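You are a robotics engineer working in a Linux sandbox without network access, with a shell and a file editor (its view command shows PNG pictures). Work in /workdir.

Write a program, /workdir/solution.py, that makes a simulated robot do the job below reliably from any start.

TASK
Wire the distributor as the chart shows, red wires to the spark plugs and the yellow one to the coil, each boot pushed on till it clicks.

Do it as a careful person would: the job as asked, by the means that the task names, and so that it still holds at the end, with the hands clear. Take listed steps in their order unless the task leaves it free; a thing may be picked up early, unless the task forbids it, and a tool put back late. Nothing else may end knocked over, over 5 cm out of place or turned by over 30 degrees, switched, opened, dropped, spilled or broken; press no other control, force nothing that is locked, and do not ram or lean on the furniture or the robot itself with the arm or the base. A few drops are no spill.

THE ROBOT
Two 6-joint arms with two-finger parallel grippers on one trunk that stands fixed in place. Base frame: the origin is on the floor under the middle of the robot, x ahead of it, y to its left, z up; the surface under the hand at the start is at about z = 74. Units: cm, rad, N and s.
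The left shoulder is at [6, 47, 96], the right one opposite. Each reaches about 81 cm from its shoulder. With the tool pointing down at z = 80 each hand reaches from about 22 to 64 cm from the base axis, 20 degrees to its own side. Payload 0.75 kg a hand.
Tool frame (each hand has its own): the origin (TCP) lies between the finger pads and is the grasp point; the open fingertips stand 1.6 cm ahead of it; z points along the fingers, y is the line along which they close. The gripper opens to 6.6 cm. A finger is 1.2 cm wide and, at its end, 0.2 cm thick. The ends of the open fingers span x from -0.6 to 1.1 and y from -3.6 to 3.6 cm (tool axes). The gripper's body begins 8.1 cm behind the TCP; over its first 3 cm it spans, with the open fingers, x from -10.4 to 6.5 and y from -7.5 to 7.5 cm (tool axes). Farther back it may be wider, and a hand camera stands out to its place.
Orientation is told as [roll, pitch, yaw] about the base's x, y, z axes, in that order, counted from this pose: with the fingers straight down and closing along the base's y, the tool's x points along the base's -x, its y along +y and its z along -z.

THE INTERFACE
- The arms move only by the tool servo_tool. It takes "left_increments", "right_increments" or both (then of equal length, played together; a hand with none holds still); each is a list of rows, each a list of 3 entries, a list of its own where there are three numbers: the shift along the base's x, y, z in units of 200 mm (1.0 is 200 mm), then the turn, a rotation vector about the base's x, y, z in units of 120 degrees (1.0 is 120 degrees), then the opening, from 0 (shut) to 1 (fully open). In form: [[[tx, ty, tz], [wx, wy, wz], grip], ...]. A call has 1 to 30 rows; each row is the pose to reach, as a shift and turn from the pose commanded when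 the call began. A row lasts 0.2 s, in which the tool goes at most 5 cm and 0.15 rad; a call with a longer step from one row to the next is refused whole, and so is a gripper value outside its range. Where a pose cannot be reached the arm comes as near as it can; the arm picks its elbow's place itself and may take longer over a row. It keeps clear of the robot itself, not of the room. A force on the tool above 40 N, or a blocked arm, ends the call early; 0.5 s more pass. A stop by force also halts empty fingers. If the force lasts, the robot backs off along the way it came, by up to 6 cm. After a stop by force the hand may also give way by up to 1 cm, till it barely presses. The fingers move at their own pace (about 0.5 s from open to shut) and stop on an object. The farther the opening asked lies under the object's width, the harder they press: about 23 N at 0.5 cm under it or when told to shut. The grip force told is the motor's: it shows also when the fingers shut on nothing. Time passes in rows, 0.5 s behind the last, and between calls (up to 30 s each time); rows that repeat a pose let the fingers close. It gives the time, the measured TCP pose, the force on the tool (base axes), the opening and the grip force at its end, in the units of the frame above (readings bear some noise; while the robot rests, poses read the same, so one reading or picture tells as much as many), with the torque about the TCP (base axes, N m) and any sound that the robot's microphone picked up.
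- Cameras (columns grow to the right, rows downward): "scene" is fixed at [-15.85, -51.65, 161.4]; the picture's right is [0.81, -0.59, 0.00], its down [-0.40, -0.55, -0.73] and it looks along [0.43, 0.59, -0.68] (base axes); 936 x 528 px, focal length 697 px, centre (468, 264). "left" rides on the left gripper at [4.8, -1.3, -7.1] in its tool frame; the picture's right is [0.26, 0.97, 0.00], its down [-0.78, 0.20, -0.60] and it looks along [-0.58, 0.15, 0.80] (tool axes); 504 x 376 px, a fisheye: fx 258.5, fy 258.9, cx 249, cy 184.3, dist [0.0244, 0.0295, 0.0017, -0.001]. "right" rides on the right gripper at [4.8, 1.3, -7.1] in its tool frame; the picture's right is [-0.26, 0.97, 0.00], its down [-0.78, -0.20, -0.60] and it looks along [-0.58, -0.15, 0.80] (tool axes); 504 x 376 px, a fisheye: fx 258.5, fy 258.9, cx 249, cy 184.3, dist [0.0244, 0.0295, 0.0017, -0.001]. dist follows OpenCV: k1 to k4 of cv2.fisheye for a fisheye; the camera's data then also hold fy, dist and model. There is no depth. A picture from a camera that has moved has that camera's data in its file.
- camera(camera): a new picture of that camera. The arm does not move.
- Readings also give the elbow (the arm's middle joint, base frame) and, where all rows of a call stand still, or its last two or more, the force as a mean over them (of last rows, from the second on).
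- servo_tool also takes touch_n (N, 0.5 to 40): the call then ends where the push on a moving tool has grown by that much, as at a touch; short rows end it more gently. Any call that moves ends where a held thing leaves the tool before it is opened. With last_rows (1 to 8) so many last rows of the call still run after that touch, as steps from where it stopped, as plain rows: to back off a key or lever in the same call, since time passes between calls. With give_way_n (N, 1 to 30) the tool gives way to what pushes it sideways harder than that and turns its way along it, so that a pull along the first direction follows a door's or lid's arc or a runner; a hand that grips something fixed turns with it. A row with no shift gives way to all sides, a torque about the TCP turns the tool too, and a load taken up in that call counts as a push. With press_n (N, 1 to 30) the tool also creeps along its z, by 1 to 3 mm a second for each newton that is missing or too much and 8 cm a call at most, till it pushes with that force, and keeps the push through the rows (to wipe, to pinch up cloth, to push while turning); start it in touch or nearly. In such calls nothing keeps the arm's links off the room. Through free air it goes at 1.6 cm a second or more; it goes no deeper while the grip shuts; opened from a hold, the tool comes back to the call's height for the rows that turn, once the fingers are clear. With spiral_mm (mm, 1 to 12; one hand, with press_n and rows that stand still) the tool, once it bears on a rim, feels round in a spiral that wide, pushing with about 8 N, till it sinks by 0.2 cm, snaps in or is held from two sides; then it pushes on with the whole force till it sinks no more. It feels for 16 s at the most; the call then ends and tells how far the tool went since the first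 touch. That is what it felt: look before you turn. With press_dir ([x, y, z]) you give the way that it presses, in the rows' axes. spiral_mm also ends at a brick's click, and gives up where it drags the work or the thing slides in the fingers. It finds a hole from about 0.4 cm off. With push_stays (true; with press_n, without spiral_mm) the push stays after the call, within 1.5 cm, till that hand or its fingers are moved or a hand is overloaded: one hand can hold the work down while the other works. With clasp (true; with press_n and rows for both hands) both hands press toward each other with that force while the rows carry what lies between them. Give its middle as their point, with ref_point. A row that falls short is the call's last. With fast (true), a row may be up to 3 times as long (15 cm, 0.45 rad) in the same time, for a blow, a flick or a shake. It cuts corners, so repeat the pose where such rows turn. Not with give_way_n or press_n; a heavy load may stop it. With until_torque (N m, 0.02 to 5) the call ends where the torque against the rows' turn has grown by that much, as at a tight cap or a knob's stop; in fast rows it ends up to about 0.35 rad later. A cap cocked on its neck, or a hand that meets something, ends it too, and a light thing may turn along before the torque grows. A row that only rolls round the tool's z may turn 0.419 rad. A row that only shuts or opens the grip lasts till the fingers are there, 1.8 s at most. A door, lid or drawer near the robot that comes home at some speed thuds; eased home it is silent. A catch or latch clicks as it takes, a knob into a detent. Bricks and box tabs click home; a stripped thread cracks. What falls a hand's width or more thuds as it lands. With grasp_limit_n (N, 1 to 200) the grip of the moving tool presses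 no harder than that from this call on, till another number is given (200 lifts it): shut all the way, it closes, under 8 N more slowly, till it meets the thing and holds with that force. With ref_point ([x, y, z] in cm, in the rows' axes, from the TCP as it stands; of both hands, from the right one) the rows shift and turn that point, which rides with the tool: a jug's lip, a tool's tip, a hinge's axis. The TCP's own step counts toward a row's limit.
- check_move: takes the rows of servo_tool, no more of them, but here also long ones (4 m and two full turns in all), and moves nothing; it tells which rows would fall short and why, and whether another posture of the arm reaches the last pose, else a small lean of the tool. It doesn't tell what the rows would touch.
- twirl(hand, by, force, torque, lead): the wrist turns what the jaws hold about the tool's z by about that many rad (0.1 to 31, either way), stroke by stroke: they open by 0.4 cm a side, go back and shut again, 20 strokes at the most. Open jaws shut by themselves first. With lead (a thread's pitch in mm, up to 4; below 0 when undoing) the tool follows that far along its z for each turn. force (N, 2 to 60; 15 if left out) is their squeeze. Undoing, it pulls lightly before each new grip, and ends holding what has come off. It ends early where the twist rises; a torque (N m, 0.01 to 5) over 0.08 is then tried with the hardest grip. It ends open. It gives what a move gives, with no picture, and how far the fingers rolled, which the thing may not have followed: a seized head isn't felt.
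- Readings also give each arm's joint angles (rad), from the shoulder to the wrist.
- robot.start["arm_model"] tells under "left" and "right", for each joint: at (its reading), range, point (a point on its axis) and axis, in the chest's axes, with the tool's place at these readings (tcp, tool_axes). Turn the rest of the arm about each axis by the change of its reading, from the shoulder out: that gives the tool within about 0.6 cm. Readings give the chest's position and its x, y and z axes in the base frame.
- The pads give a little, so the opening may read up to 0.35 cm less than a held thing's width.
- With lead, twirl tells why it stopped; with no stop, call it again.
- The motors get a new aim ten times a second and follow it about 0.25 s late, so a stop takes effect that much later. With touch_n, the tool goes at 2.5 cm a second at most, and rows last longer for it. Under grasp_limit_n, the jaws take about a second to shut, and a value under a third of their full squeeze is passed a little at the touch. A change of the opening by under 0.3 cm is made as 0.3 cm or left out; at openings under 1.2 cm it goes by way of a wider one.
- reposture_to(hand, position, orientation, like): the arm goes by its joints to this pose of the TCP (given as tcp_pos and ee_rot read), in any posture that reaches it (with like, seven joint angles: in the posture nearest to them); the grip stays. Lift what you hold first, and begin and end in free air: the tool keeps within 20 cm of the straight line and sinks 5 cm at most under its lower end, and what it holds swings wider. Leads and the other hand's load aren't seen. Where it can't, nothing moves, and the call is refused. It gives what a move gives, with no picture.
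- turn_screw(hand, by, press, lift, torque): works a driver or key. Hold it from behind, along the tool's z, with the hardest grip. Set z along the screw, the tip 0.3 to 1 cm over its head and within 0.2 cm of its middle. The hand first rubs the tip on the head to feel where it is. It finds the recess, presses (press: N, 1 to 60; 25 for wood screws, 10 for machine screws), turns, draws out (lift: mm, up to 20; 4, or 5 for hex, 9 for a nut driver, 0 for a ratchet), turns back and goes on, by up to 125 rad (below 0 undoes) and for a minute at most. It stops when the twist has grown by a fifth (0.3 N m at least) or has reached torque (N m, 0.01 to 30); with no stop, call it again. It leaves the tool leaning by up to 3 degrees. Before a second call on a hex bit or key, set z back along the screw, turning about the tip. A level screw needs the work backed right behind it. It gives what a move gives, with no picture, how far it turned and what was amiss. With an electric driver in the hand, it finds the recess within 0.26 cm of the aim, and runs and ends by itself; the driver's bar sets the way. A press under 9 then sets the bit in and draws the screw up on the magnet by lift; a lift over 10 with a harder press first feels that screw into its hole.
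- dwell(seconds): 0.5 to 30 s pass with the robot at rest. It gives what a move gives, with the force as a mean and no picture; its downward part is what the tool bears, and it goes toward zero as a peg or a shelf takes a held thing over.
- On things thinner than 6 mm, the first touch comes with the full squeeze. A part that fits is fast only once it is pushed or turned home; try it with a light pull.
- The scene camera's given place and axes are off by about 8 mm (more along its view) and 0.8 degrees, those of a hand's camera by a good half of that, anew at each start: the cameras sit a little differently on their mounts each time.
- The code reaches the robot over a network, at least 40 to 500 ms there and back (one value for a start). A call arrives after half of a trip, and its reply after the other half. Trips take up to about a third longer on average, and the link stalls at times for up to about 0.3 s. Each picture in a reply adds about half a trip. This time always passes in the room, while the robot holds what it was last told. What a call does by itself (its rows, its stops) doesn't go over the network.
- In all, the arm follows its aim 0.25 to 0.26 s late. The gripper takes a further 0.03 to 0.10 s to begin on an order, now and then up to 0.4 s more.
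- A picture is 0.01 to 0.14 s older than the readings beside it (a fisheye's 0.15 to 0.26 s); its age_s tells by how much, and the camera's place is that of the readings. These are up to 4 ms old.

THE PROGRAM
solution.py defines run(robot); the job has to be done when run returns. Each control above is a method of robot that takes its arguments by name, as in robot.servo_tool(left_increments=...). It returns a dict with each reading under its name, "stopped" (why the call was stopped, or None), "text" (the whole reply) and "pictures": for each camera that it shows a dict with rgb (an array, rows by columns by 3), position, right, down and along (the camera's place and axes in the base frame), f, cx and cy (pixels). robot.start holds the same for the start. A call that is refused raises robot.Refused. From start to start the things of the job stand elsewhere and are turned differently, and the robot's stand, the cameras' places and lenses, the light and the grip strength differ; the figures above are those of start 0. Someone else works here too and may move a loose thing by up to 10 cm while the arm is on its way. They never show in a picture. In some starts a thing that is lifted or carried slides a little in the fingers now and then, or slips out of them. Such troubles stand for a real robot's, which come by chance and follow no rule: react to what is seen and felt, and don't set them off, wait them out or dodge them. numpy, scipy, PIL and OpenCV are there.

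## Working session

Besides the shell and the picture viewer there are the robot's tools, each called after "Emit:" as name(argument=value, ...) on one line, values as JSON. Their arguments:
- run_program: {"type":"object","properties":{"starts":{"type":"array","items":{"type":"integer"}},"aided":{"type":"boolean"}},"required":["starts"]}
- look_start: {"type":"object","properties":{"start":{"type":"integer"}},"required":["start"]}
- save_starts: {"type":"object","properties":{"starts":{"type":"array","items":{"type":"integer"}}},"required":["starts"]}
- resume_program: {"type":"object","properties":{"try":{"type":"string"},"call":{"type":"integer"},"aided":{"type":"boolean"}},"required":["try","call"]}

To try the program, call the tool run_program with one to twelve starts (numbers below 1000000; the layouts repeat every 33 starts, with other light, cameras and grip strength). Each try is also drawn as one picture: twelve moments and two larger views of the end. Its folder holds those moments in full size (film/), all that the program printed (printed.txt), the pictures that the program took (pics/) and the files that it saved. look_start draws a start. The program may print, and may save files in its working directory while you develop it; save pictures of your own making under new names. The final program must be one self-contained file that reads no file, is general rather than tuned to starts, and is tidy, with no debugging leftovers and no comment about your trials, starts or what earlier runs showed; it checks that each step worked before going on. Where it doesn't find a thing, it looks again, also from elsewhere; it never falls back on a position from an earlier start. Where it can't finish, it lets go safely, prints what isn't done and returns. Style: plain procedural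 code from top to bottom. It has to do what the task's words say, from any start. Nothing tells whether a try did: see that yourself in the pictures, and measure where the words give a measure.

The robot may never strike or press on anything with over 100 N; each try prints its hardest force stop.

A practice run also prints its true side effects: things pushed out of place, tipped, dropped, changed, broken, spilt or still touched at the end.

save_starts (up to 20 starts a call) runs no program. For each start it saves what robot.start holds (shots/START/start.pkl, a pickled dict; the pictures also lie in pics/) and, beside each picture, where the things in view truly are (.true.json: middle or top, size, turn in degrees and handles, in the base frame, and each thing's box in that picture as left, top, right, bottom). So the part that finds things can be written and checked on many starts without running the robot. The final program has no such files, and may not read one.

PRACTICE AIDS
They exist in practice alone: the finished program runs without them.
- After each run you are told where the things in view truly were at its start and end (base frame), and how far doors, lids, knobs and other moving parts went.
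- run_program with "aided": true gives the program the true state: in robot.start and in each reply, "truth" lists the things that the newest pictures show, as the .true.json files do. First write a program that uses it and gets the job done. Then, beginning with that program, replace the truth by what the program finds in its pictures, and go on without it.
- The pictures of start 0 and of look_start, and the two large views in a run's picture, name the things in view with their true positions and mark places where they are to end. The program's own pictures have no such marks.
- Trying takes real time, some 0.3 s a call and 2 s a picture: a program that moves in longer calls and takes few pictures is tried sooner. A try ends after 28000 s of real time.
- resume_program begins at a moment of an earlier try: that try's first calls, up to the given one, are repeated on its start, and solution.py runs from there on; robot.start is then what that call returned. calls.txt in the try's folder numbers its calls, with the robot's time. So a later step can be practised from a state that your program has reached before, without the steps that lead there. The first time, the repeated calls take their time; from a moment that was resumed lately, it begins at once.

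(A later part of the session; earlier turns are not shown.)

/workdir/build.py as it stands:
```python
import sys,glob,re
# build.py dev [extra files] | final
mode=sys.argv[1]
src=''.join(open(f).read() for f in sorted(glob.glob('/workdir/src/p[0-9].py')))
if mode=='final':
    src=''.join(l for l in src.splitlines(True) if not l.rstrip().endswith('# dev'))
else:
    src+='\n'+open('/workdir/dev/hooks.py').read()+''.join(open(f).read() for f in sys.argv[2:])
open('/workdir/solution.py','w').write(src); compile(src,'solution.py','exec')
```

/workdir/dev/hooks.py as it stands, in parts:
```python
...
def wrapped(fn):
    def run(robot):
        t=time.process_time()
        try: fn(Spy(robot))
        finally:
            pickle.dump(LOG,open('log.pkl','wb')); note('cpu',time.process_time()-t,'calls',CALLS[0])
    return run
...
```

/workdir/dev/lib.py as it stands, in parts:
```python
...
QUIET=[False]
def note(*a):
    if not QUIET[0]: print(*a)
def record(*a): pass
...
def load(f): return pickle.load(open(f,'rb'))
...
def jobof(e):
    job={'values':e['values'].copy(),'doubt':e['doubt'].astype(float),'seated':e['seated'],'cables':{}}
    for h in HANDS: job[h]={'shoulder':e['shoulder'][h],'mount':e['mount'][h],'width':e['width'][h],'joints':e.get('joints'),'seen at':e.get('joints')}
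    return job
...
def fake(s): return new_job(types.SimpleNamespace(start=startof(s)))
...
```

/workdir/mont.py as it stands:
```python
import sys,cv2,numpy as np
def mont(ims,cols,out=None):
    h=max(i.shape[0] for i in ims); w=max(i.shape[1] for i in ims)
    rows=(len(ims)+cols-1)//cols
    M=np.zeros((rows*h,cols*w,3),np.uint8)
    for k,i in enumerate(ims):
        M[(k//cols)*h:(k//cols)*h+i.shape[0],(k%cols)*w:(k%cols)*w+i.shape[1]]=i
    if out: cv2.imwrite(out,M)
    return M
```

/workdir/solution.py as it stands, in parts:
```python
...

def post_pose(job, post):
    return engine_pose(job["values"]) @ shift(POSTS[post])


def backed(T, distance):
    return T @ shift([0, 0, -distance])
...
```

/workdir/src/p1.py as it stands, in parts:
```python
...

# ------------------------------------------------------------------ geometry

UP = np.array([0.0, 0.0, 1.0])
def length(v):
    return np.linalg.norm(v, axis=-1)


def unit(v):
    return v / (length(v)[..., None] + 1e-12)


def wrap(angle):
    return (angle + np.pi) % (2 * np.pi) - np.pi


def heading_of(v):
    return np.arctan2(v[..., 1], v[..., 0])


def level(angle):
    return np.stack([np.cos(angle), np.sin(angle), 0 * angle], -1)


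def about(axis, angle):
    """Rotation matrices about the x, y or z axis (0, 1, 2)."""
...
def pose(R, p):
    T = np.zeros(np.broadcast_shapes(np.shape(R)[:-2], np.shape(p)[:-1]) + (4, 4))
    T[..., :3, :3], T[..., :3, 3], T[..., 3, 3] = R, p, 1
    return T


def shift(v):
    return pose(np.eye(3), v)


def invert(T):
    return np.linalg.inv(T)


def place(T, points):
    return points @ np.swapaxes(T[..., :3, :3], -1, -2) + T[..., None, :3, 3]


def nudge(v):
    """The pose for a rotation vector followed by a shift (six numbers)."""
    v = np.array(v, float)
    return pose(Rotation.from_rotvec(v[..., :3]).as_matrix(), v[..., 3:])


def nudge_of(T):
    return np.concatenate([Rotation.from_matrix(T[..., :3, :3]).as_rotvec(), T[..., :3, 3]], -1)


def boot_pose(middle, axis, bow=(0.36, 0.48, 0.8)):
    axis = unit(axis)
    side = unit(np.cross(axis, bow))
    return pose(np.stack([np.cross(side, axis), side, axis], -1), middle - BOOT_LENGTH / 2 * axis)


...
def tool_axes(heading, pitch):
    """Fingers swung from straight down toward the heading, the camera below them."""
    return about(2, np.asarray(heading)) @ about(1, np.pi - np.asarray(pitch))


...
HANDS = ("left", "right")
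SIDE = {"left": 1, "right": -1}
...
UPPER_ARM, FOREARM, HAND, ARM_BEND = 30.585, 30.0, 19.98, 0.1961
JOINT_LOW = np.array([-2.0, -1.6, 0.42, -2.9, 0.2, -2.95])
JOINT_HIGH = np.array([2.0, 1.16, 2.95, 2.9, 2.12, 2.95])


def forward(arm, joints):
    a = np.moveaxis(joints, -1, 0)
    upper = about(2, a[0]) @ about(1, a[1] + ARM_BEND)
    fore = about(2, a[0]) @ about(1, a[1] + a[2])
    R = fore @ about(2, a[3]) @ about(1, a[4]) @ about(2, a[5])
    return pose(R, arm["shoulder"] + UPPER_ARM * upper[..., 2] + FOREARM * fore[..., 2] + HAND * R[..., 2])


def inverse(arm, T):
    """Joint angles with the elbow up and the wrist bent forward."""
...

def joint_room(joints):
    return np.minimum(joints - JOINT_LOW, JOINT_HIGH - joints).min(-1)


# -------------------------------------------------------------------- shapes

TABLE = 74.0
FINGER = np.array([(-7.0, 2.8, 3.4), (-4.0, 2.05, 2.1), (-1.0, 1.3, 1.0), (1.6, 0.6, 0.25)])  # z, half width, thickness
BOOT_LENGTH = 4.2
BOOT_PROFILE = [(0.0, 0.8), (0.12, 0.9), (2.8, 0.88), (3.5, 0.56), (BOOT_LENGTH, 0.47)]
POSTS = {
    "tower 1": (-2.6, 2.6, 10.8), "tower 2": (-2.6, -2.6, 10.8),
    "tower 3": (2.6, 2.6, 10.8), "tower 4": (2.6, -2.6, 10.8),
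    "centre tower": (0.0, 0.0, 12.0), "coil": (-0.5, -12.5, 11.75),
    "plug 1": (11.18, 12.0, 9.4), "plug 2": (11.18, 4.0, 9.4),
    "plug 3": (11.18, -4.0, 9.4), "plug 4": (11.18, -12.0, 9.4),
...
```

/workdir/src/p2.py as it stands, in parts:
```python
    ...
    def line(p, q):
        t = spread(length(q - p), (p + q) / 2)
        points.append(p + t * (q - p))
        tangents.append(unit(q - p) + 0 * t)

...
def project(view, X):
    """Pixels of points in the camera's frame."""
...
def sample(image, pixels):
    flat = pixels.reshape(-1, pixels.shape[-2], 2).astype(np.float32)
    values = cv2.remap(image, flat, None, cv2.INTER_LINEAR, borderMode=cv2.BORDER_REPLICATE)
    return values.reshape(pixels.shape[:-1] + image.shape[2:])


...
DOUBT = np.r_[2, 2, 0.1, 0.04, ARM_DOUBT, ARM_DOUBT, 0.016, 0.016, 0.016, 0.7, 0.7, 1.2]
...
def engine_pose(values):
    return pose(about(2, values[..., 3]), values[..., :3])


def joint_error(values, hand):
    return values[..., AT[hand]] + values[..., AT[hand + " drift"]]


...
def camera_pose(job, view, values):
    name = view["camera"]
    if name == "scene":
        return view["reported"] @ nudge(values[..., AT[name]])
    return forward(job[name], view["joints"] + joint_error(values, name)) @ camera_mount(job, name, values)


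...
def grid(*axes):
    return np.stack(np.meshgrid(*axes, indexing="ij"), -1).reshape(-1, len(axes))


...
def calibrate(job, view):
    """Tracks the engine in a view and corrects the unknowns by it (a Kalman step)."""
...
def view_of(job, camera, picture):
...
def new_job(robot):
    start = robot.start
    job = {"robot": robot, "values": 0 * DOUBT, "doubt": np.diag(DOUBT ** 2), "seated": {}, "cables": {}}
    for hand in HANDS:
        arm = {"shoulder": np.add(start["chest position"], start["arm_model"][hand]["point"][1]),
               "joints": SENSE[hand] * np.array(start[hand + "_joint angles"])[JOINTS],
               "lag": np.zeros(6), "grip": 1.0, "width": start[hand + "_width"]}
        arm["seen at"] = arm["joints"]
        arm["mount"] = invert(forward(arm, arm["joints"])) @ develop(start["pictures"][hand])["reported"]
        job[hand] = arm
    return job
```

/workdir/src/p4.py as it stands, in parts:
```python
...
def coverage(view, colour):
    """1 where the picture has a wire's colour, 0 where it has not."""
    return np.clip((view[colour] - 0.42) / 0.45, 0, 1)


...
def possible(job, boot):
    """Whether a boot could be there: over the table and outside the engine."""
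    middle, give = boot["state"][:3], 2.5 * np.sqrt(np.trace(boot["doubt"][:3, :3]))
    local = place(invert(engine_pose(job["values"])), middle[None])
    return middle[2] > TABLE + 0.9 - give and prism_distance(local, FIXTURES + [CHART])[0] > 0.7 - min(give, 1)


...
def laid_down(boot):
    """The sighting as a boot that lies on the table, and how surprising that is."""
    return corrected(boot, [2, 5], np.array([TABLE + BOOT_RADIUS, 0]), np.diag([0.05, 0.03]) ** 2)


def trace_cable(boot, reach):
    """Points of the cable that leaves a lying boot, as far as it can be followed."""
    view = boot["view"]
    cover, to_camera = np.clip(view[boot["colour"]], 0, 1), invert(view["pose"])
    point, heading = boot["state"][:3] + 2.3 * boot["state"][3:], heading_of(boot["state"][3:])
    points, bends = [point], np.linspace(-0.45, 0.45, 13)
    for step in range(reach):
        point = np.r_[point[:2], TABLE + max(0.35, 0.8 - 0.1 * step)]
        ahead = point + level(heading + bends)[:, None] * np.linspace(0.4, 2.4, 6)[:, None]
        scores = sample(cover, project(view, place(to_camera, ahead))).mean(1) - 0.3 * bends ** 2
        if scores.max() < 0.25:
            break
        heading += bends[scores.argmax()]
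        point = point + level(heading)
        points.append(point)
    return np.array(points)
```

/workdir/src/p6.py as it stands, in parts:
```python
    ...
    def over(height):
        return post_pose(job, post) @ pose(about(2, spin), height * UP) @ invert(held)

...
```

View /workdir/tmp_f.png

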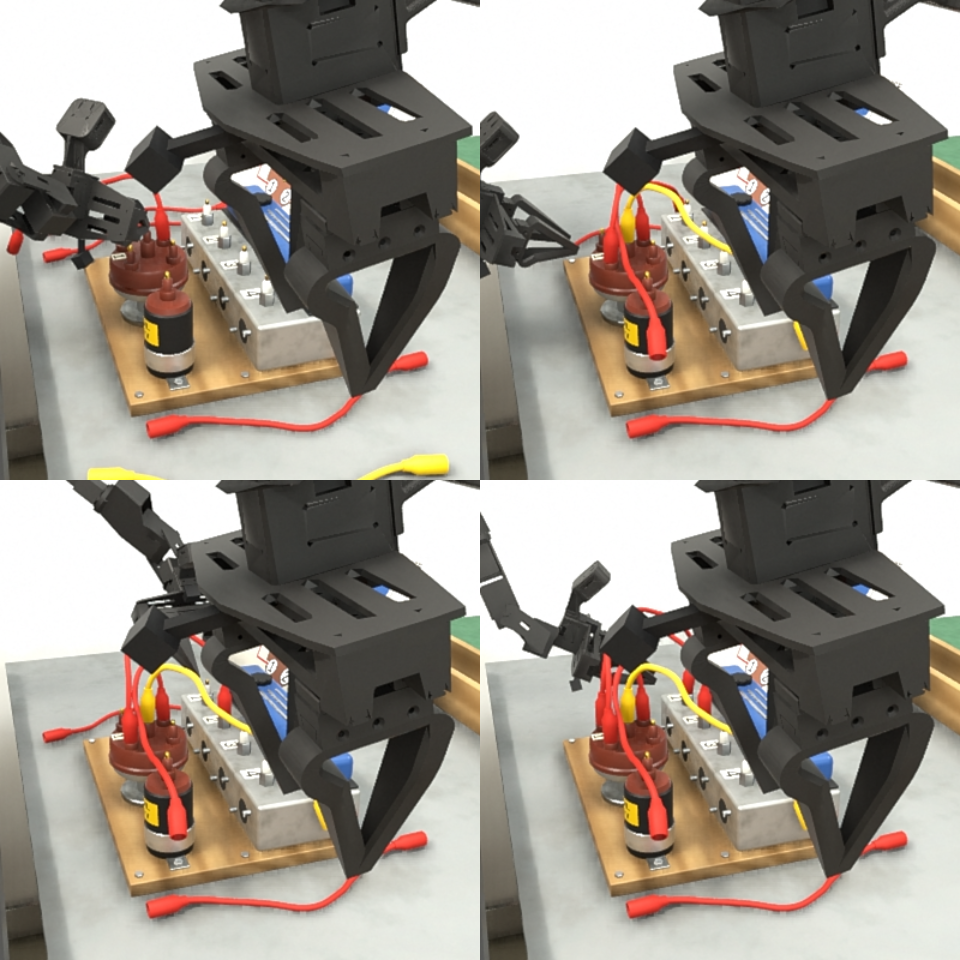

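```bash
cd /workdir && grep -h "TEXT" runs/01[0-3]*/notes.txt | grep -v snap | cut -c1-420 | head -5; python - <<'EOF'
import pickle
s=pickle.load(open('/workdir/shots/2/start.pkl','rb')); print(s.keys())
L=pickle.load(open('/workdir/dev/lay.pkl','rb')); print(type(L),len(L)); 
k=list(L)[0] if isinstance(L,dict) else 0
print(str(L[k])[:900])
EOF
cat dev/t12.py | head -40
```

```text
   TEXT 114 left hand out of reach, approached as far as the arm can: row 6 (row 6: the arm would meet the robot's body; short by 0.8 cm and 0.0 rad) | left joints allow a turn about the tool's z of: [0.0, -1.222]
   TEXT 116 left hand out of reach, approached as far as the arm can: row 1 (row 1: the arm would meet the robot's body; short by 0.5 cm and 0.017 rad) | left joints allow a turn about the tool's z of: [0.0, -1.222]
   TEXT 118 left hand out of reach, approached as far as the arm can: row 3 (row 3: the arm would meet the robot's body; short by 0.5 cm and 0.035 rad) | left joints allow a turn about the tool's z of: [0.0, -1.222]
   TEXT 120 left hand out of reach, approached as far as the arm can: row 2 (row 2: the arm would meet the robot's body; short by 0.3 cm and 0.017 rad) | left joints allow a turn about the tool's z of: [0.0, -1.222]
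   TEXT 122 left hand out of reach, approached as far as the arm can: row 2 (row 2: the arm would meet the robot's body; short by 0.3 cm and 0.017 rad) | left joints allow a turn about the tool's z of: [0.0, -1.222]
dict_keys(['stopped', 'text', 't', 'left_tcp_pos', 'left_ee_rot', 'left_contact_force', 'left_ft_torque', 'left_width', 'left_gripper_force', 'left_joint angles', 'left_elbow', 'right_tcp_pos', 'right_ee_rot', 'right_contact_force', 'right_ft_torque', 'right_width', 'right_gripper_force', 'right_joint angles', 'right_elbow', 'chest position', 'chest axes', 'pictures', 'arm_model'])
<class 'dict'> 33
(array([ 3.04000000e+01,  1.40000000e+01, -1.11022302e-16]), [('r', [25.4, 38.8], -87.0), ('r', [55.1, 40.3], -87.0), ('r', [24.4, 43.7], -85.0), ('r', [54.1, 46.2], -85.0), ('r', [21.3, 49.6], -85.0), ('r', [51.0, 52.2], -85.0), ('r', [33.6, -14.8], -74.0), ('r', [62.3, -6.6], -75.0), ('y', [26.5, -18.5], -76.0), ('y', [55.3, -11.2], -76.0)])
from lib import *
L=pickle.load(open('lay.pkl','rb'))
C=grid(np.radians(np.arange(-150,151,15)),np.radians([0,15,30,45,58]),np.radians(np.arange(-120,121,30)))
def setup(s):
    job=fake(0); e=L[s][0]; job['values'][:4]=e[0],e[1],74,e[2]; job['doubt'][:4,:4]=np.diag([1,1,.01,.0004]); return job
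def views(job,h,C): return gazing(job,h,place(engine_pose(job['values']),np.array([[5,0,8.]]))[0],26,*C.T)
def upd(job,h,P,a):
    keep=np.ones(46); keep[AT[h+' drift']]=0; P=P*np.outer(keep,keep)+np.diag((1-keep**2)*DOUBT**2)
    tr=job['values']+np.vstack([0*DOUBT,1e-4*np.eye(46)]); po=invert(engine_pose(tr))@camera_pose(job,{'camera':h,'joints':a},tr)
    J=nudge_of(invert(po[0])@po[1:]).T/1e-4; R=np.diag([.002]*3+[.05]*3)**2
    return P-P@J.T@np.linalg.solve(J@P@J.T+R,J@P)
for h in HANDS:
    ok=np.ones(len(C),bool)
    for s in range(33):
        job=setup(s); T=views(job,h,C); a=joints_for(job,h,T)
        ok&=(joint_room(a)>.1)&(clearance(job,T,hand_balls(h,6.6))>3.5)&(a[:,4]>.4)&(SIDE[h]*T[:,1,3]>-12)
    print(h,ok.sum()); job=setup(6); A=joints_for(job,h,views(job,h,C[ok])); P=job['doubt']
    sd=lambda P:np.sqrt(np.diag(P))
    cost=lambda P:np.sum(np.diag(P)[AT[h+' camera']]*[100,100,100,1,1,1])+.3*np.sum(np.diag(P)[AT[h]]*[900,900,900,300,300,100])
    ch=[]
    for k in range(5): i=np.argmin([cost(upd(job,h,P,a)) for a in A]); ch.append(i); P=upd(job,h,P,A[i])
    for rep in range(1):
      for k in range(5):
        P=job['doubt']
        for j in ch[:k]+ch[k+1:]: P=upd(job,h,P,A[j])
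        ch[k]=np.argmin([cost(upd(job,h,P,a)) for a in A]); P=upd(job,h,P,A[ch[k]])
    for i in ch: print(np.degrees(C[ok][i]),A[i],tool_pose(job,h,A[i])[:3,3])
    print(sd(P)[AT[h+' camera']],sd(P)[AT[h]]*57)
```

```bash
cd /workdir && cp -r src src_v1 && python - <<'EOF'
import re
p=open('src/p2.py').read()
p=p.replace('''"seated": {}, "cables": {}}''','''"seated": {}, "failed": [], "lost": []}''')
p=p.replace('''               "lag": np.zeros(6), "grip": 1.0, "width": start[hand + "_width"]}
        arm["seen at"] = arm["joints"]
''','''               "grip": 1.0, "width": start[hand + "_width"]}
        arm["seen at"], arm["aim"] = arm["joints"], arm["joints"] - slack(arm, arm["joints"]).mean(0)
''')
open('src/p2.py','w').write(p)
p=open('src/p1.py').read()
p=p.replace('''def joint_room(joints):
    return np.minimum(joints - JOINT_LOW, JOINT_HIGH - joints).min(-1)
''','''def joint_room(joints):
    return np.minimum(joints - JOINT_LOW, JOINT_HIGH - joints).min(-1)


def levers(arm, joints, depth):
    """How fast a point on the tool's axis rises as each joint turns."""
    heights = (forward(arm, joints + 1e-4 * np.eye(7, 6)) @ [0, 0, depth, 1])[:, 2]
    return (heights[:6] - heights[6]) / 1e-4


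def slack(arm, joints):
    """Where weight and friction leave each joint against its command, going forward and going back."""
    lever = levers(arm, joints, -HAND / 2)
    return -SAG * lever + np.outer([-1, 1], FRICTION + LOAD_FRICTION * np.abs(lever))
''')
p=p.replace('''JOINT_HIGH = np.array([2.0, 1.16, 2.95, 2.9, 2.12, 2.95])
''','''JOINT_HIGH = np.array([2.0, 1.16, 2.95, 2.9, 2.12, 2.95])
STIFFNESS = 100 * np.array([200, 200, 300, 150, 150, 150])  # N cm/rad
FRICTION = 1e-3 * np.array([2.1, 5.7, 5.8, 0.9, 3.0, 2.2])
SAG = 1e-3 * np.array([0, 0.48, 0.19, 0.78, 0.38, 0])  # for each cm of lever
LOAD_FRICTION = 1e-3 * np.array([0, 0.27, 0.02, 0.28, 0.03, 0])
''')
p=p.replace('''# ------------------------------------------------------------------ geometry
''','''# The wiring chart: colour, tower, where that wire goes, and the hand on whose side it does.
WIRES = [("red", "tower 4", "plug 4", "right"), ("red", "tower 3", "plug 3", "left"),
         ("yellow", "centre tower", "coil", "right"), ("red", "tower 2", "plug 2", "left"),
         ("red", "tower 1", "plug 1", "left")]

# ------------------------------------------------------------------ geometry
''')
open('src/p1.py','w').write(p)
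EOF
cat > src/p3.py <<'EOF'


# ----------------------------------------------------------------- clearance

# Upright prisms: middle x and y, half sizes, rounding, height over the table.
FIXTURES = [(7.6, 0, 13.75, 17.9, 0, 1.95), (14.6, 0, 6.25, 16.6, 0, 7.85), (17.65, 0, 2.5, 15.7, 0.4, 11.9),
            (17.7, 8, 0, 0, 1.6, 12.65), (0, 0, 0, 0, 5, 10.05), (0, 6, 1.5, 0.8, 0.2, 6.8),
            (-0.5, -12.5, 0, 0, 2.75, 10.35), (40, 32, 13, 32, 0, 29)]
ROBOT_STAND = (-20, 0, 38.4, 80, 0, 10.4)
FULL_WIDTH = 6.6
HANG = 23  # how far from its post a wire's free boot hangs


def prism_distance(points, prisms):
    prisms = np.array(prisms, np.float32)
    x, y, z = np.moveaxis(points.astype(np.float32), -1, 0)[..., None]
    dx, dy = np.abs(x - prisms[:, 0]) - prisms[:, 2], np.abs(y - prisms[:, 1]) - prisms[:, 3]
    side = np.hypot(np.maximum(dx, 0), np.maximum(dy, 0)) + np.minimum(np.maximum(dx, dy), 0) - prisms[:, 4]
    top = z - prisms[:, 5]
    return (np.hypot(np.maximum(side, 0), np.maximum(top, 0)) + np.minimum(np.maximum(side, top), 0)).min(-1)


def solids(job, without=None):
    """Prisms for the engine, the chart behind it, the posts and the boots on them."""
    prisms = list(FIXTURES)
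    for name, (x, y, z) in POSTS.items():
        if name in job["seated"] and name != without:
            prisms += [(x, y, 0, 0, 0.9, z + 3.3), (x, y, 0, 0, 0.45, z + 6)]
        elif name != without:
            prisms += [(x, y, 0, 0, 0.87, z), (x, y, 0, 0, 0.45, z + 2)]
    return prisms


def cables(job, without=None):
    """Prisms under the arches that the cables of the seated boots make."""
    points = [(0, 0, 0)]
    for _, *ends, _ in WIRES:
        on = [post for post in ends if post in job["seated"] and without not in ends]
        if len(on) == 2:
            a, b = np.array([POSTS[post] for post in on])
            points += [a + (b - a) * part + rise * UP for part, rise in ((0.1, 10), (0.35, 13), (0.65, 13), (0.9, 10))]
        elif on:
            out = level(job["seated"][on[0]])
            points += [POSTS[on[0]] + far * out + rise * UP for far, rise in ((3, 7.5), (8, 7), (13, 5), (18, 1))]
    return [(x, y, 0, 0, 0.8, z) for x, y, z in points]


def hand_balls(hand, width, held=None):
    """Balls (x, y, z, radius) that cover the gripper and the boot that it holds."""
    balls = [(x, y, -9.8, 2.8) for x in (-1.7, 1.7) for y in (-6, -2, 2, 6)]
    balls += [(5.5, -1.5 * SIDE[hand], -8.1, 2.2), (-8.2, 0, -12.4, 4), (-3, 0, -14, 5), (0, 0, -20, 5.5)]
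    for z in (1.4, 0.5, -0.8, -2.4, -4.2, -6.2):
        half, radius = np.interp(z, FINGER[:, 0], FINGER[:, 1]), np.interp(z, FINGER[:, 0], FINGER[:, 2]) / 2
        balls += [(0.2 + x * (half - radius), y * (width / 2 + radius), z, radius) for x in (-1, 1) for y in (-1, 1)]
    if held is not None:
        balls += [(*(held @ [0, 0, z, 1])[:3], 0.9) for z in (0.6, 2, 3.4)]
    return np.array(balls)


def clearance(job, poses, balls, prisms):
    """The gap between the hand at each pose and the prisms, the table or the robot's stand."""
    to_engine, flat, gaps = invert(engine_pose(job["values"])), poses.reshape(-1, 4, 4), []
    for first in range(0, len(flat), 200):
        points = place(flat[first:first + 200], balls[:, :3])
        local = place(to_engine, points)
        gap = np.minimum(prism_distance(local, prisms), prism_distance(points - TABLE * UP, [ROBOT_STAND]))
        gaps.append((np.minimum(gap, local[..., 2]) - balls[:, 3]).min(-1))
    return np.concatenate(gaps).reshape(poses.shape[:-2])


# -------------------------------------------------------------------- motion

GAZE = 0.25


def tool_pose(job, hand, joints=None):
    """Where the tool truly is at these joint readings."""
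    arm = job[hand]
    return forward(arm, (arm["joints"] if joints is None else joints) + joint_error(job["values"], hand))


def joints_for(job, hand, T):
    return inverse(job[hand], T) - joint_error(job["values"], hand)


def command(job, hand, aims, grip=None):
    """Sends commanded joint angles as rows; returns the reply, with whether they were all played."""
    arm = job[hand]
    arm["grip"] = arm["grip"] if grip is None else grip
    origin, poses = forward(arm, arm["aim"]), forward(arm, np.array(aims))
    turns = Rotation.from_matrix(poses[:, :3, :3] @ origin[:3, :3].T).as_rotvec() / np.radians(120)
    steps = (poses[:, :3, 3] - origin[:3, 3]) / 20
    rows = [[step, turn, arm["grip"]] for step, turn in zip(steps.tolist(), turns.tolist())]
    reply = job["robot"].servo_tool(**{hand + "_increments": rows})
    R = Rotation.from_euler("xyz", reply[hand + "_ee_rot"]).as_matrix() * [-1, 1, -1]
    arm["joints"], arm["width"] = inverse(arm, pose(R, reply[hand + "_tcp_pos"])), reply[hand + "_width"]
    played = not reply["stopped"] and "out of reach" not in reply["text"]
    arm["aim"] = aims[-1] if played else arm["joints"] - slack(arm, arm["joints"]).mean(0)
    note("  cmd", hand, len(rows), "t", reply["t"], "F", reply[hand + "_contact_force"], "w", arm["width"], reply["stopped"], "snap" * ("snap" in reply["text"]))  # dev
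    return dict(reply, played=played)


def follow(job, hand, knots, grip=None, pace=1.0):
    """Moves along straight lines in joint space, making up for friction; returns whether it came to the end."""
    arm = job[hand]
    knots = np.vstack([arm["joints"], knots])
    fine = np.linspace(0, len(knots) - 1, 20 * len(knots))
    path = np.transpose([np.interp(fine, np.arange(len(knots)), joint) for joint in knots.T])
    poses = forward(arm, path)
    steps = nudge_of(invert(poses[:-1]) @ poses[1:])
    rows = np.max([length(steps[:, :3]) / 0.115, length(steps[:, 3:]) / 3.2, length(np.diff(path, axis=0)) / 0.17], 0)
    rows = np.r_[0, np.cumsum(rows)] / pace
    ticks = np.arange(np.ceil(rows[-1] + min(3, 2.5 * np.sqrt(rows[-1])) + 0.01)) + 0.5
    done = np.r_[0, np.cumsum(np.minimum(np.minimum(ticks / 2, ticks[::-1] / 4), 1))]
    path = np.transpose([np.interp(done / done[-1] * rows[-1], rows, joint) for joint in path.T])
    aims, lag = [], arm["joints"] - arm["aim"]
    for before, joints in zip(path, path[1:]):
        lag = np.clip(lag - np.clip(25 * (joints - before), -0.02, 0.02), *slack(arm, joints))
        aims.append(joints - lag)
    aims += [aims[-1]] * (1 + (len(aims) > 6))
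    for first in range(0, len(aims), 30):
        if not command(job, hand, aims[first:first + 30], grip)["played"]:
            return False
    note("   miss", forward(arm, arm["joints"])[:3, 3] - forward(arm, knots[-1])[:3, 3], "mrad", np.round(1e3 * (arm["joints"] - knots[-1])), "moved", np.round(1e3 * (knots[-1] - knots[0])), "at", knots[-1])  # dev
    arm["aim"] = arm["aim"] + 0.5 * (arm["joints"] - knots[-1])
    return True


def slide(job, hand, goal, pace):
    """Moves the tool to a pose along a straight line."""
    here = tool_pose(job, hand)
    step = nudge_of(invert(here) @ goal)
    parts = np.linspace(0, 1, 2 + int(length(step[3:]) / 1.5))[1:, None]
    return follow(job, hand, joints_for(job, hand, here @ nudge(parts * step)), pace=pace)


def travel(job, hand, goal, held=None, anchor=None):
    """Takes the open hand, or the boot that it holds, to a pose by a clear way: straight, or up and over.

    The anchor is the post on which the held boot's wire already sits.
    """
    arm = job[hand]
    here, lifts = tool_pose(job, hand), grid([0, 5, 10, 17], [0, 4, 9, 16], [0, 1])
    ends = np.stack([shift(lifts[:, :1] * UP) @ here, shift(lifts[:, 1:2] * UP) @ goal], 1)
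    knots = joints_for(job, hand, ends)
    middle = tool_pose(job, hand, knots.mean(1))
    middle[:, :3, 3] = ends[:, :, :3, 3].mean(1) + 3 * UP
    middle = np.where(lifts[:, 2:] > 0, joints_for(job, hand, middle), knots.mean(1))
    knots = np.stack(np.broadcast_arrays(arm["joints"], knots[:, 0], middle, knots[:, 1], joints_for(job, hand, goal)), 1)
    parts = np.linspace(0, 1, 8)[1:, None]
    paths = (knots[:, :-1, None] + parts * np.diff(knots, axis=1)[:, :, None]).reshape(len(knots), -1, 6)
    poses, balls = tool_pose(job, hand, paths), hand_balls(hand, FULL_WIDTH if held is None else 2, held)
    cost = length(np.diff(poses[..., :3, 3], axis=1)).sum(1) + 8 * length(np.diff(knots, axis=1)).sum(1)
    cost += 300 * np.maximum(-joint_room(paths[:, 7:]).min(1), 0)
    apart = [length(place(poses, balls[:, :3]) - place(end, balls[:, :3])).min(-1) for end in (here, goal)]
    for prisms, margin, weight in ((solids(job), 4, 1), (cables(job, anchor), 2.5, 0.4)):
        first, last = clearance(job, np.stack([here, goal]), balls, prisms)
        wanted = np.minimum(margin, np.minimum(first + 0.4 * apart[0], last + 0.4 * apart[1]))
        lack = np.maximum(wanted - clearance(job, poses, balls, prisms), 0)
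        cost += weight * (20 * lack.max(1) + 3 * (lack ** 2).sum(1))
    if anchor in job["seated"]:
        tail = [0, 0, BOOT_LENGTH + 2, 1]
        taut = length(poses @ held @ tail - post_pose(job, anchor) @ tail).max(1)
        cost += 10 * np.maximum(taut - 20, 0) ** 1.5
    note("  route", lifts[cost.argmin()], "cost %.0f cable lack %.1f" % (cost.min(), lack[cost.argmin()].max()))  # dev
    return follow(job, hand, knots[cost.argmin(), 1:], *((1.0, 1.0) if held is None else (0.0, 0.7)))


def look(job, camera):
    """A new view, with the camera's pose as the calibration has it."""
    view = view_of(job, camera, job["robot"].camera(camera=camera)["pictures"][camera])
    view["tracked"] = calibrate(job, view)
    view["pose"] = camera_pose(job, view, job["values"])
    record(job, view)  # dev
    return view


def gazing(job, hand, target, distance, heading, pitch, spin=0.0):
    """Tool poses from which the camera sees a target ahead of the fingertips."""
    R = tool_axes(heading, pitch) @ about(2, np.asarray(spin)) @ about(1, np.asarray(GAZE))
    eye = target - np.asarray(distance)[..., None] * tool_axes(heading, pitch)[..., 2]
    return pose(R, eye - R @ job[hand]["mount"][:3, 3])
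EOF
sed -i 's/FIXTURES + \[CHART\]/FIXTURES/' src/p4.py
python - <<'EOF'
p=open('/workdir/src/p2.py').read()
p=p.replace('''def joint_error(values, hand):''','''def post_pose(job, post):
    return engine_pose(job["values"]) @ shift(POSTS[post])


def joint_error(values, hand):''')
open('/workdir/src/p2.py','w').write(p)
EOF
cat > src/p5.py <<'EOF'


# ------------------------------------------------------------------ planning

SPINS = np.radians(np.arange(0, 360, 10))
READY_WIDTH, RELEASE_WIDTH = 3.4, 2.9
GRIP_SPOT = 1.45  # from the boot's mouth
STANDOFF = 6.0
OUT_OF_QUESTION = 30


def backed(T, distance):
    return T @ shift([0, 0, -distance])


def strain(joints):
    """The cost of working near a joint's limit, or with the elbow or wrist nearly straight."""
    return (150 * np.maximum(0.1 - joint_room(joints), 0) + 6 * np.maximum(0.85 - joints[..., 2], 0)
            + 6 * np.maximum(0.45 - joints[..., 4], 0))


def seat_costs(job, hand, held, step):
    """The cost of seating held boots, and the joint angles, for each spin about the post."""
    post = step["post"]
    tools = post_pose(job, post) @ pose(about(2, SPINS), 0 * UP) @ invert(held)[..., None, :, :]
    joints, balls = joints_for(job, hand, shift(4 * UP) @ tools), hand_balls(hand, RELEASE_WIDTH)
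    gap = clearance(job, np.stack([tools, backed(tools, 2)]), balls, solids(job, post)).min(0)
    cost = strain(joints) + strain(joints_for(job, hand, tools))
    cost += 1.5 * np.maximum(1 - clearance(job, tools, balls, cables(job, post)), 0)
    return cost + 3 * np.maximum(1.2 - gap, 0) ** 2 + 40 * np.maximum(0.1 - gap, 0), joints


def bow_costs(job, step):
    """The cost of each spin: a first end should let the wire hang clear, a second one not twist it."""
    if step["other"] in job["seated"]:
        across = heading_of(np.subtract(POSTS[step["post"]], POSTS[step["other"]]))
        return (wrap(SPINS - 2 * across - np.pi + job["seated"][step["other"]]) / 1.3) ** 2
    ahead = np.clip(40 - job["values"][0], -4, 5) - POSTS[step["post"]][0]
    best = SIDE[step["hand"]] * np.arccos(ahead / HANG)
    return np.minimum((wrap(SPINS - best) / 0.35) ** 2, 7 + (wrap(SPINS + best) / 0.35) ** 2)


def resting_pose(boot):
    return boot_pose(*np.split((laid_down(boot)[0] if lies(boot) else boot)["state"], 2), boot["bow"])


def hold(slant, depth, skew):
    """A boot between the fingers: at a slant to them, so near their tips and so far out of square."""
    return pose(about(1, slant + np.pi) @ about(0, skew), [0.2, 0, 0] + depth[..., None] * UP) @ shift(-GRIP_SPOT * UP)


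def plan_grasp(job, hand, boot, step):
    """The best grasp from which a boot can be seated: its cost, and the pose in the hand before and after."""
    slant, depth = grid(np.radians([40, 47, 55, 63]), [0.3, 0.7, 1.02]).T[..., None]
    skew = np.radians([0, -14, 14, -27, 27] if lies(boot) else [0])
    spins = pose(about(2, SPINS), 0 * UP)
    before, after = (hold(slant, depth, k * skew)[:, :, None] @ spins for k in (1, 0))
    tools = resting_pose(boot) @ invert(before)
    joints = joints_for(job, hand, backed(tools, STANDOFF))
    cost = strain(joints) + strain(joints_for(job, hand, tools)) + 0.1 * length(joints - job[hand]["joints"])
    cost += (depth + 3 * np.abs(slant - 0.85) + 6 * np.abs(skew))[..., None]
    seating, there = seat_costs(job, hand, after[:, 0, 0], step)
    turned = bow_costs(job, step)[np.add.outer(*2 * [range(len(SPINS))]) % len(SPINS)]
    cost += (seating[:, None, None] + turned + 0.3 * length(there[:, None, None] - joints[..., None, :])).min(-1)
    for failed in job["failed"]:
        alike = np.einsum("...ij,ij", tools[..., :3, :3], failed[:3, :3]) > 2.85
        cost += (length(tools[..., :3, 3] - failed[:3, 3]) < 2.5) * (2 + 6 * alike)
    fair = cost <= max(OUT_OF_QUESTION, cost.min())
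    tools, cost = tools[fair], cost[fair]
    gap = clearance(job, np.stack([tools, backed(tools, 3)]), hand_balls(hand, READY_WIDTH), solids(job)).min(0)
    cost += 2 * np.maximum(0.8 - gap, 0) + 150 * np.maximum(0.1 - gap, 0)
    cost += 4 * np.maximum(1 - clearance(job, tools, hand_balls(hand, FULL_WIDTH)[:12], solids(job)), 0)
    if lies(boot):
        tips = place(invert(boot["view"]["pose"]) @ tools, grid([-0.5, 0.2, 0.9], [-2.1, -1.6, 1.6, 2.1], [1.4]))
        pixels = project(boot["view"], tips)
        cost += 12 * sum(sample(coverage(boot["view"], colour), pixels).mean(-1) for colour in ("red", "yellow"))
    best = cost.argmin()
    k = np.argwhere(fair)[best]; note("  plan", hand, boot["state"], "cost %.1f slant %.0f depth %.1f skew %.0f roll %d gap %.2f" % (cost[best], np.degrees(slant[k[0], 0]), depth[k[0], 0], np.degrees(skew[k[1]]), k[2] * 10, gap[best]))  # dev
    return cost[best], before[fair][best], after[fair][best]


def look_at(job, hand, target, distance, heading, pitch):
    """Looks at a place from as near to the given direction as the arm allows."""
    turn, lean, farther = grid(np.arange(-1.5, 1.6, 0.25), np.arange(0, 1.2, 0.15), [-4, 0, 5, 10]).T
    tools = gazing(job, hand, target, distance + farther, heading + turn, lean)
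    cost = strain(joints_for(job, hand, tools)) + 2 * np.abs(turn) + 3 * np.abs(lean - pitch) + 0.2 * np.abs(farther)
    cost += 5 * np.maximum(4 - clearance(job, tools, hand_balls(hand, FULL_WIDTH), solids(job) + cables(job)), 0)
    if cost.min() < OUT_OF_QUESTION:
        travel(job, hand, tools[cost.argmin()])
    return look(job, hand)
EOF
python - <<'EOF'
p=open('/workdir/src/p4.py').read()
p=p.replace('''def trace_cable(''','''def lies(boot):
    return laid_down(boot)[1] < 12


def trace_cable(''')
open('/workdir/src/p4.py','w').write(p)
p=open('/workdir/dev/lib.py').read()
p=p.replace("'cables':{}}","'failed':[],'lost':[]}")
open('/workdir/dev/lib.py','w').write(p)
EOF
cat > dev/t21.py <<'EOF'
from lib import *
L=pickle.load(open('lay.pkl','rb'))
QUIET[0]=True
blank={'pose':pose(np.diag([1,-1,-1.]),[0,0,200]),'f':10,'cx':5,'cy':5,'red':np.zeros((10,10),np.float32),'yellow':np.zeros((10,10),np.float32)}
base=fake(0)
for s in range(33):
    job=dict(base); e=L[s][0]; job['values']=0*DOUBT; job['values'][:4]=e[0],e[1],74,e[2]; B=L[s][1]; out=[]
    for w in range(5):
        a,b=np.r_[B[2*w][1],74.9],np.r_[B[2*w+1][1],74.9]; ax=unit(b-a)
        left=a[1]>e[1]; bow=np.cross(UP,ax)*(1 if left or (w==4 and s in(12,23)) else -1)
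        wi=(1,3,4,0,2)[w] if w else 4
        col,tower,end,hand=WIRES[wi]
        job['seated']={p:0. for _,t,n,_ in WIRES[:wi] for p in (t,n)}
        step={'colour':col,'post':tower,'other':end,'hand':hand}
        cs=[]
        for c,d in ((a,ax),(b,-ax)):
            boot={'state':np.r_[c,d],'doubt':np.eye(6)*.01,'bow':bow,'view':blank,'colour':col}
            t=time.time(); cost,bef,aft=plan_grasp(job,hand,boot,step); cs.append('%4.0f%s'%(min(cost,99),'*' if abs(bef[1,2])>.1 else ' '))
        out.append('/'.join(cs))
    print(s,e[:2],' '.join(out),'%.2f'%(time.time()-t))
EOF
cd dev && python t21.py
```

```text
0 [30.4 14. ]    3 /  15     4 /  14*    3 /  13*    6 /  27*    4 /  14  0.05
1 [29.  0.]   10*/  99     4 /  13     3 /  56     8*/   8     3 /  14* 0.06
2 [35.8 10.8]    4 /  94*    4 /  12     3 /  14*    8*/  66*    3 /  12  0.05
3 [31.  16.6]    4 /  42*    4 /  14*    3 /  12     7 /  17*    4 /  16  0.05
4 [41. 10.]    3 /  17*    4 /  13*    3 /  13*   10*/  31*    4 /  12  0.04
5 [30.4  9.4]    3 /  16*    4 /  12    52 /  13*    9*/  99*    3 /  13* 0.06
6 [37. 10.]    3 /  16*    4 /  14*    3 /  13*    8*/  99*    3 /  12  0.05
7 [32.4 17.4]    6 /  16*    4 /  13*    3 /  12     5 /  15     4 /  16  0.05
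8 [42.4 11.4]    3 /  15*    4 /  12     3 /  11     8 /  20*    5 /  12  0.04
9 [41.  6.]    4 /  50*    4 /  13     3 /  13*    8*/  14*    4 /  13  0.06
10 [37.6 12. ]    4 /  85*    4 /  14*    3 /  13*    7*/  15*    4 /  13  0.06
11 [35.  11.4]    3 /  20*    4 /  15*    3 /  14*    8*/  24*    4 /  14* 0.06
12 [37.  4.]    3 /  48*    4 /  13*    3 /  13*    8*/  17*   10 /   5* 0.05
13 [39.  -0.6]    5*/  82*    4 /  12     3 /  14*   11*/  49*    4 /  14* 0.04
14 [36.4 17.4]    4 /  19*    4 /  14*    4 /  12*    7 /  15     5 /  16  0.04
15 [41.  0.]    3 /  15*    3 /  12     3 /  12    21*/  99     3 /  17* 0.04
16 [42.4  4. ]    3 /  15*    3 /  12     3 /  12     9*/  26*    3 /  15* 0.04
17 [34.4  8. ]    3 /  13     4 /  99     3 /  54*    8*/  52*    6*/  15* 0.05
18 [31.6 10.6]   40 /  15*    4 /  13     3 /  13    46*/  99     3 /  12  0.05
19 [35.  10.6]    3 /  28*    4 /  15*    3 /  14*    7*/  99*    3 /  13  0.05
20 [35.6 11.2]    4 /  28*    4 /  14*    3 /  13*    7*/  16*    4 /  13  0.06
21 [37. -2.]    3 /  12     4 /  99*    3 /  22     9*/  51*    3 /  13* 0.07
22 [40.4  6.6]    4 /  99     4 /  12     3 /  13*    9*/  99*    4 /  12  0.04
23 [29.8  4.6]    3 /  21*    4 /  13     3 /  12    99*/  13*   10 /   8* 0.04
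24 [29.6 10. ]    3 /  15*    4 /  13     3 /  74     7*/  14*    3 /  12  0.05
25 [33.8 16.6]   50*/  77*    4 /  15*    3 /  56     6 /  27*    4 /  16  0.04
26 [31.6 10. ]    3 /  18*    4 /  14*    3 /  12     8*/  11     3 /  12  0.05
27 [35.6  8.6]    3 /  18*    4 /  13*    3 /  13*    8*/  32*    4 /  30  0.02
28 [32.4 -0.6]   28 /  15*    4 /  12     3 /  11     8*/  15*    3 /  12  0.06
29 [45.6  0. ]    3 /  45*    3 /  12     3 /  12     8 /  88*    5 /  11  0.05
30 [37.6 10. ]    3 /  22*    4 /  13     3 /  13*    7*/  56*    4 /  12  0.05
31 [42.4 -1.8]    3 /  20*    3 /  12     3 /  13*   11*/  89*    3 /  13* 0.05
32 [34.4  1.4]    9*/  99     6 /  16*    3 /  99*    7*/  15*    3 /  13* 0.05
```

```bash
cd /workdir && cat > dev/t22.py <<'EOF'
from lib import *
L=pickle.load(open('lay.pkl','rb'))
blank={'pose':pose(np.diag([1,-1,-1.]),[0,0,200]),'f':10,'cx':5,'cy':5,'red':np.zeros((10,10),np.float32),'yellow':np.zeros((10,10),np.float32)}
base=fake(0)
for s,w in ((5,2),(18,0),(18,3),(25,0),(28,0),(15,3),(23,3)):
    job=dict(base); e=L[s][0]; job['values']=0*DOUBT; job['values'][:4]=e[0],e[1],74,e[2]; B=L[s][1]; out=[]
    a,b=np.r_[B[2*w][1],74.9],np.r_[B[2*w+1][1],74.9]; ax=unit(b-a)
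    left=a[1]>e[1]; bow=np.cross(UP,ax)*(1 if left or (w==4 and s in(12,23)) else -1)
    wi=(1,3,4,0,2)[w] if w else 4
    col,tower,end,hand=WIRES[wi]
    job['seated']={p:0. for _,t,n,_ in WIRES[:wi] for p in (t,n)}
    step={'colour':col,'post':tower,'other':end,'hand':hand}
    print(s,w,e)
    for c,d in ((a,ax),(b,-ax)):
        boot={'state':np.r_[c,d],'doubt':np.eye(6)*.01,'bow':bow,'view':blank,'colour':col}
        cost,bef,aft=plan_grasp(job,hand,boot,step); T=resting_pose(boot)@invert(bef)
        balls=hand_balls(hand,3.4); g=[clearance(job,T,balls[k:k+1],solids(job)) for k in range(12)]
        print('     q',joints_for(job,hand,T),joints_for(job,hand,backed(T,6)),'gaps',np.round(g,1))
EOF
cd dev && python t22.py
```

```text
5 2 [30.4   9.4   0.03]
  plan left [19.8  51.3  74.9   0.99 -0.11  0.  ] cost 51.8 slant 47 depth 1.0 skew 0 roll 100 gap -0.22
     q [0.19 0.53 2.34 0.09 1.03 0.29] [0.18 0.44 2.2  0.07 1.26 0.3 ] gaps [ 5.7  5.   4.3  3.6  3.7  4.2  4.6  5.   1.   0.9  4.6 10.4]
  plan left [49.5  48.1  74.9  -0.99  0.11 -0.  ] cost 12.6 slant 47 depth 1.0 skew -14 roll 270 gap 0.13
     q [ 0.19  0.56  2.24 -2.27  0.48 -0.39] [ 0.27  0.35  2.38 -2.08  0.47 -0.53] gaps [ 4.7  4.7  4.7  4.7  6.9  7.   7.   7.   5.5  1.   4.7 10.6]
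18 0 [31.6 10.6 -0. ]
  plan left [19.7 33.7 74.9  1.  -0.   0. ] cost 39.5 slant 47 depth 1.0 skew 0 roll 90 gap -0.13
     q [-0.45  0.55  2.26 -0.35  1.06 -0.16] [-0.4   0.47  2.13 -0.28  1.27 -0.21] gaps [2.8 3.6 4.7 4.7 4.1 4.1 4.1 4.2 0.9 1.  4.3 6.8]
  plan left [49.5 33.6 74.9 -1.   0.  -0. ] cost 14.9 slant 47 depth 1.0 skew -27 roll 270 gap 0.13
     q [-0.21  0.57  2.2  -2.68  0.4  -0.24] [-0.18  0.36  2.37 -2.56  0.37 -0.33] gaps [ 4.7  4.7  4.7  2.3  7.   7.   4.9  1.6  7.1  1.   4.7 10.2]
18 3 [31.6 10.6 -0. ]
  plan right [ 33.3  -12.9   74.9    0.94   0.34   0.  ] cost 46.5 slant 55 depth 1.0 skew -27 roll 260 gap -0.14
     q [0.64 0.88 1.4  0.57 1.35 0.44] [0.58 0.86 1.27 0.53 1.51 0.48] gaps [4.2 4.8 4.5 0.8 6.4 7.  5.1 2.  7.1 1.8 5.3 7.3]
  plan right [61.3  -2.7  74.9  -0.94 -0.34 -0.  ] cost 182.5 slant 55 depth 1.0 skew 0 roll 130 gap -0.90
     q [0.56 1.19 0.85 1.   0.49 2.82] [0.51 0.96 1.21 1.22 0.47 2.55] gaps [-0.2  1.3  2.8  0.2  2.9  4.3  4.3  1.7  5.8  1.2  1.8  6.4]
25 0 [33.8 16.6 -0. ]
  plan left [29.2  36.4  74.9   1.    0.06  0.  ] cost 50.0 slant 55 depth 1.0 skew 27 roll 100 gap -0.18
     q [-0.05  0.56  2.17 -0.55  1.03 -0.09] [ 0.03  0.47  2.07 -0.46  1.22 -0.16] gaps [ 2.4  5.5  4.8  4.2  4.7  6.7  7.   6.4  7.7  1.8  5.3 10. ]
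  plan left [58.9  38.2  74.9  -1.   -0.06 -0.  ] cost 77.3 slant 47 depth 1.0 skew -27 roll 260 gap -0.28
     q [-0.01  0.73  1.86 -2.04  0.45 -0.88] [ 0.05  0.55  2.04 -1.96  0.48 -0.91] gaps [ 3.   3.6  4.2  1.4  1.9  3.5  4.6  1.3  0.7 -0.3  3.6  8.9]
28 0 [32.4 -0.6 -0. ]
  plan left [20.1  18.2  74.9   0.98  0.19  0.  ] cost 28.4 slant 47 depth 1.0 skew 0 roll 90 gap -0.06
     q [-0.76  0.66  1.96 -0.66  1.12 -0.47] [-0.68  0.59  1.87 -0.57  1.28 -0.53] gaps [2.8 2.8 4.3 4.7 5.1 4.8 4.  3.3 1.5 0.8 3.4 6.4]
  plan left [49.4  23.9  74.9  -0.98 -0.19 -0.  ] cost 15.4 slant 47 depth 1.0 skew -27 roll 270 gap 0.13
     q [-0.56  0.62  2.06  2.51  0.33  0.4 ] [-0.6   0.42  2.23  2.39  0.32  0.49] gaps [4.7 4.7 4.7 1.9 7.  7.  5.3 1.7 8.4 1.  4.7 9.8]
15 3 [41.    0.   -0.03]
  plan right [ 41.9  -23.9   74.9    0.95   0.32   0.  ] cost 20.6 slant 63 depth 1.0 skew -27 roll 270 gap 0.12
     q [0.45 0.83 1.4  0.26 1.32 0.47] [0.42 0.79 1.26 0.24 1.5  0.49] gaps [6.9 6.9 3.7 0.1 8.4 8.4 4.9 2.2 5.2 5.  4.9 7.2]
  plan right [ 70.1  -14.3   74.9   -0.95  -0.32  -0.  ] cost 411.2 slant 40 depth 0.7 skew 0 roll 130 gap -2.32
     q [0.36 1.23 0.88 1.52 0.4  2.21] [0.32 1.   1.28 1.84 0.45 1.84] gaps [-2.3 -0.8  0.9 -1.7  0.3  1.8  2.9  0.3  5.2 -2.   0.5  5.1]
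23 3 [29.8  4.6 -0. ]
  plan right [ 29.6  -14.    74.9    0.98  -0.19   0.  ] cost 136.7 slant 63 depth 1.0 skew 27 roll 230 gap -0.67
     q [ 0.66  0.6   1.98  0.97  0.78 -0.56] [ 0.57  0.46  2.    0.84  0.89 -0.48] gaps [ 3.3  5.6  4.3  1.8  3.6  5.9  4.9  2.6  6.1  1.7  4.3 10.4]
  plan right [ 59.7  -19.8   74.9   -0.98   0.19  -0.  ] cost 13.0 slant 55 depth 1.0 skew 14 roll 90 gap 0.15
     q [ 0.56  0.86  1.4  -0.73  0.43 -2.04] [ 0.6   0.68  1.57 -0.73  0.46 -2.01] gaps [0.2 3.9 5.9 5.9 2.8 5.4 7.8 7.8 9.2 3.1 4.  5.4]
```

```bash
cd /workdir && cp src_v1/p6.py src/p6.py && cat > dev/x_probe.py <<'EOF'

def run(robot):
    job = new_job(robot); import re
    for hand in HANDS:
        arm = job[hand]; s = SIDE[hand]
        rest = pose(tool_axes(0, 0.2), [33, 47 * s, 108])
        robot.reposture_to(hand=hand, position=list(rest[:3, 3]), orientation=list(Rotation.from_matrix(rest[:3, :3] * [-1, 1, -1]).as_euler("xyz")))
    first = True
    for hand, y in (("left", 50), ("left", 35), ("left", 20), ("left", 5), ("right", -15), ("right", -35)):
        arm = job[hand]; s = SIDE[hand]; rest = pose(tool_axes(0, 0.2), [33, 47 * s, 108])
        for pitch, head, z, way in ((-0.47, 0, 75.9, 0), (-0.75, 0, 75.9, 0), (-0.75, 0, 79, 0), (-0.75, 0, 82, 0), (0, 0, 82, 0), (0, 0, 95, 2), (-0.75, 0, 95, 2)):
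            R = tool_axes(head, pitch)
            p0 = np.array([30 if way == 0 else 14, y, z]); d = -np.eye(3)[way]
            ps = [p0 + d * k for k in (0, 4, 8)] + [p0 + d * (8 + 0.4 * k) for k in range(1, 25)]
            turn = list(Rotation.from_matrix(R @ rest[:3, :3].T).as_rotvec() / np.radians(120))
            rows = [[list((p - rest[:3, 3]) / 20), turn, 0.5] for p in [p0 + [0, 0, 8]] + ps]
            t = robot.rb.check_move(**{hand + "_increments": rows})["text"]
            if first: note(t); first = False
            m = re.search(r"row (\d+): ([^;]*);", t)
            if m:
                p = ps[int(m.group(1)) - 2]; b = hand_balls(hand, 6.6); P = place(pose(R, p), b[:, :3])
                g = prism_distance(P - TABLE * UP, [(-20, 0, 37.5, 80, 0, 9.5)]) - b[:, 3]
                note(hand, y, pitch, 'way', way, p, m.group(2)[:40], 'gap %.2f ball %d' % (g.min(), g.argmin()), P[g.argmin()])
            else: note(hand, y, pitch, way, z, t[:200])
run = wrapped(run)
EOF
python build.py dev dev/x_probe.py
```

```text
(no output)
```

Emit:
run_program(starts=[7])

```text
start 7: the program ran to its end; ended at 24 s after 44 calls; force stops 0; side effects: none; picture: runs/015_start7/film.png
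truly, at the start (base frame, cm): red plug wire middle [35.1, 40.8, 74.4]; red boot middle [20.5, 37.0, 74.9], turned -84.0 degrees; red boot middle [50.2, 39.9, 74.9], turned -84.0 degrees; red plug wire middle [35.4, 48.8, 74.4]; red boot middle [20.6, 45.8, 74.9], turned -88.0 degrees; red boot middle [50.4, 47.0, 74.9], turned -88.0 degrees; red plug wire middle [37.0, 57.2, 74.4]; red boot middle [22.2, 54.6, 74.9], turned -89.0 degrees; red boot middle [52.0, 55.1, 74.9], turned -89.0 degrees; red plug wire middle [37.6, -12.0, 74.4]; red boot middle [22.7, -9.7, 74.9], turned -90.0 degrees; red boot middle [52.5, -9.5, 74.9], turned -90.0 degrees; yellow coil wire middle [37.6, -19.5, 74.4]; yellow boot middle [22.5, -18.7, 74.9], turned -84.0 degrees; yellow boot middle [52.1, -15.5, 74.9], turned -84.0 degrees; float middle [40.0, -77.5, 75.4], turned -90.0 degrees
truly, at the end (base frame, cm): red plug wire middle [35.1, 40.8, 74.4]; red boot middle [20.5, 37.0, 74.9], turned -84.0 degrees; red boot middle [50.2, 39.9, 74.9], turned -84.0 degrees; red plug wire middle [35.4, 48.8, 74.4]; red boot middle [20.6, 45.8, 74.9], turned -88.0 degrees; red boot middle [50.4, 47.0, 74.9], turned -88.0 degrees; red plug wire middle [37.0, 57.2, 74.4]; red boot middle [22.2, 54.6, 74.9], turned -89.0 degrees; red boot middle [52.0, 55.1, 74.9], turned -89.0 degrees; red plug wire middle [37.6, -12.0, 74.4]; red boot middle [22.7, -9.7, 74.9], turned -90.0 degrees; red boot middle [52.5, -9.5, 74.9], turned -90.0 degrees; yellow coil wire middle [37.6, -19.5, 74.4]; yellow boot middle [22.5, -18.7, 74.9], turned -84.0 degrees; yellow boot middle [52.1, -15.5, 74.9], turned -84.0 degrees; wiring chart middle [68.4, 51.5, 87.3], turned -88.0 degrees
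```

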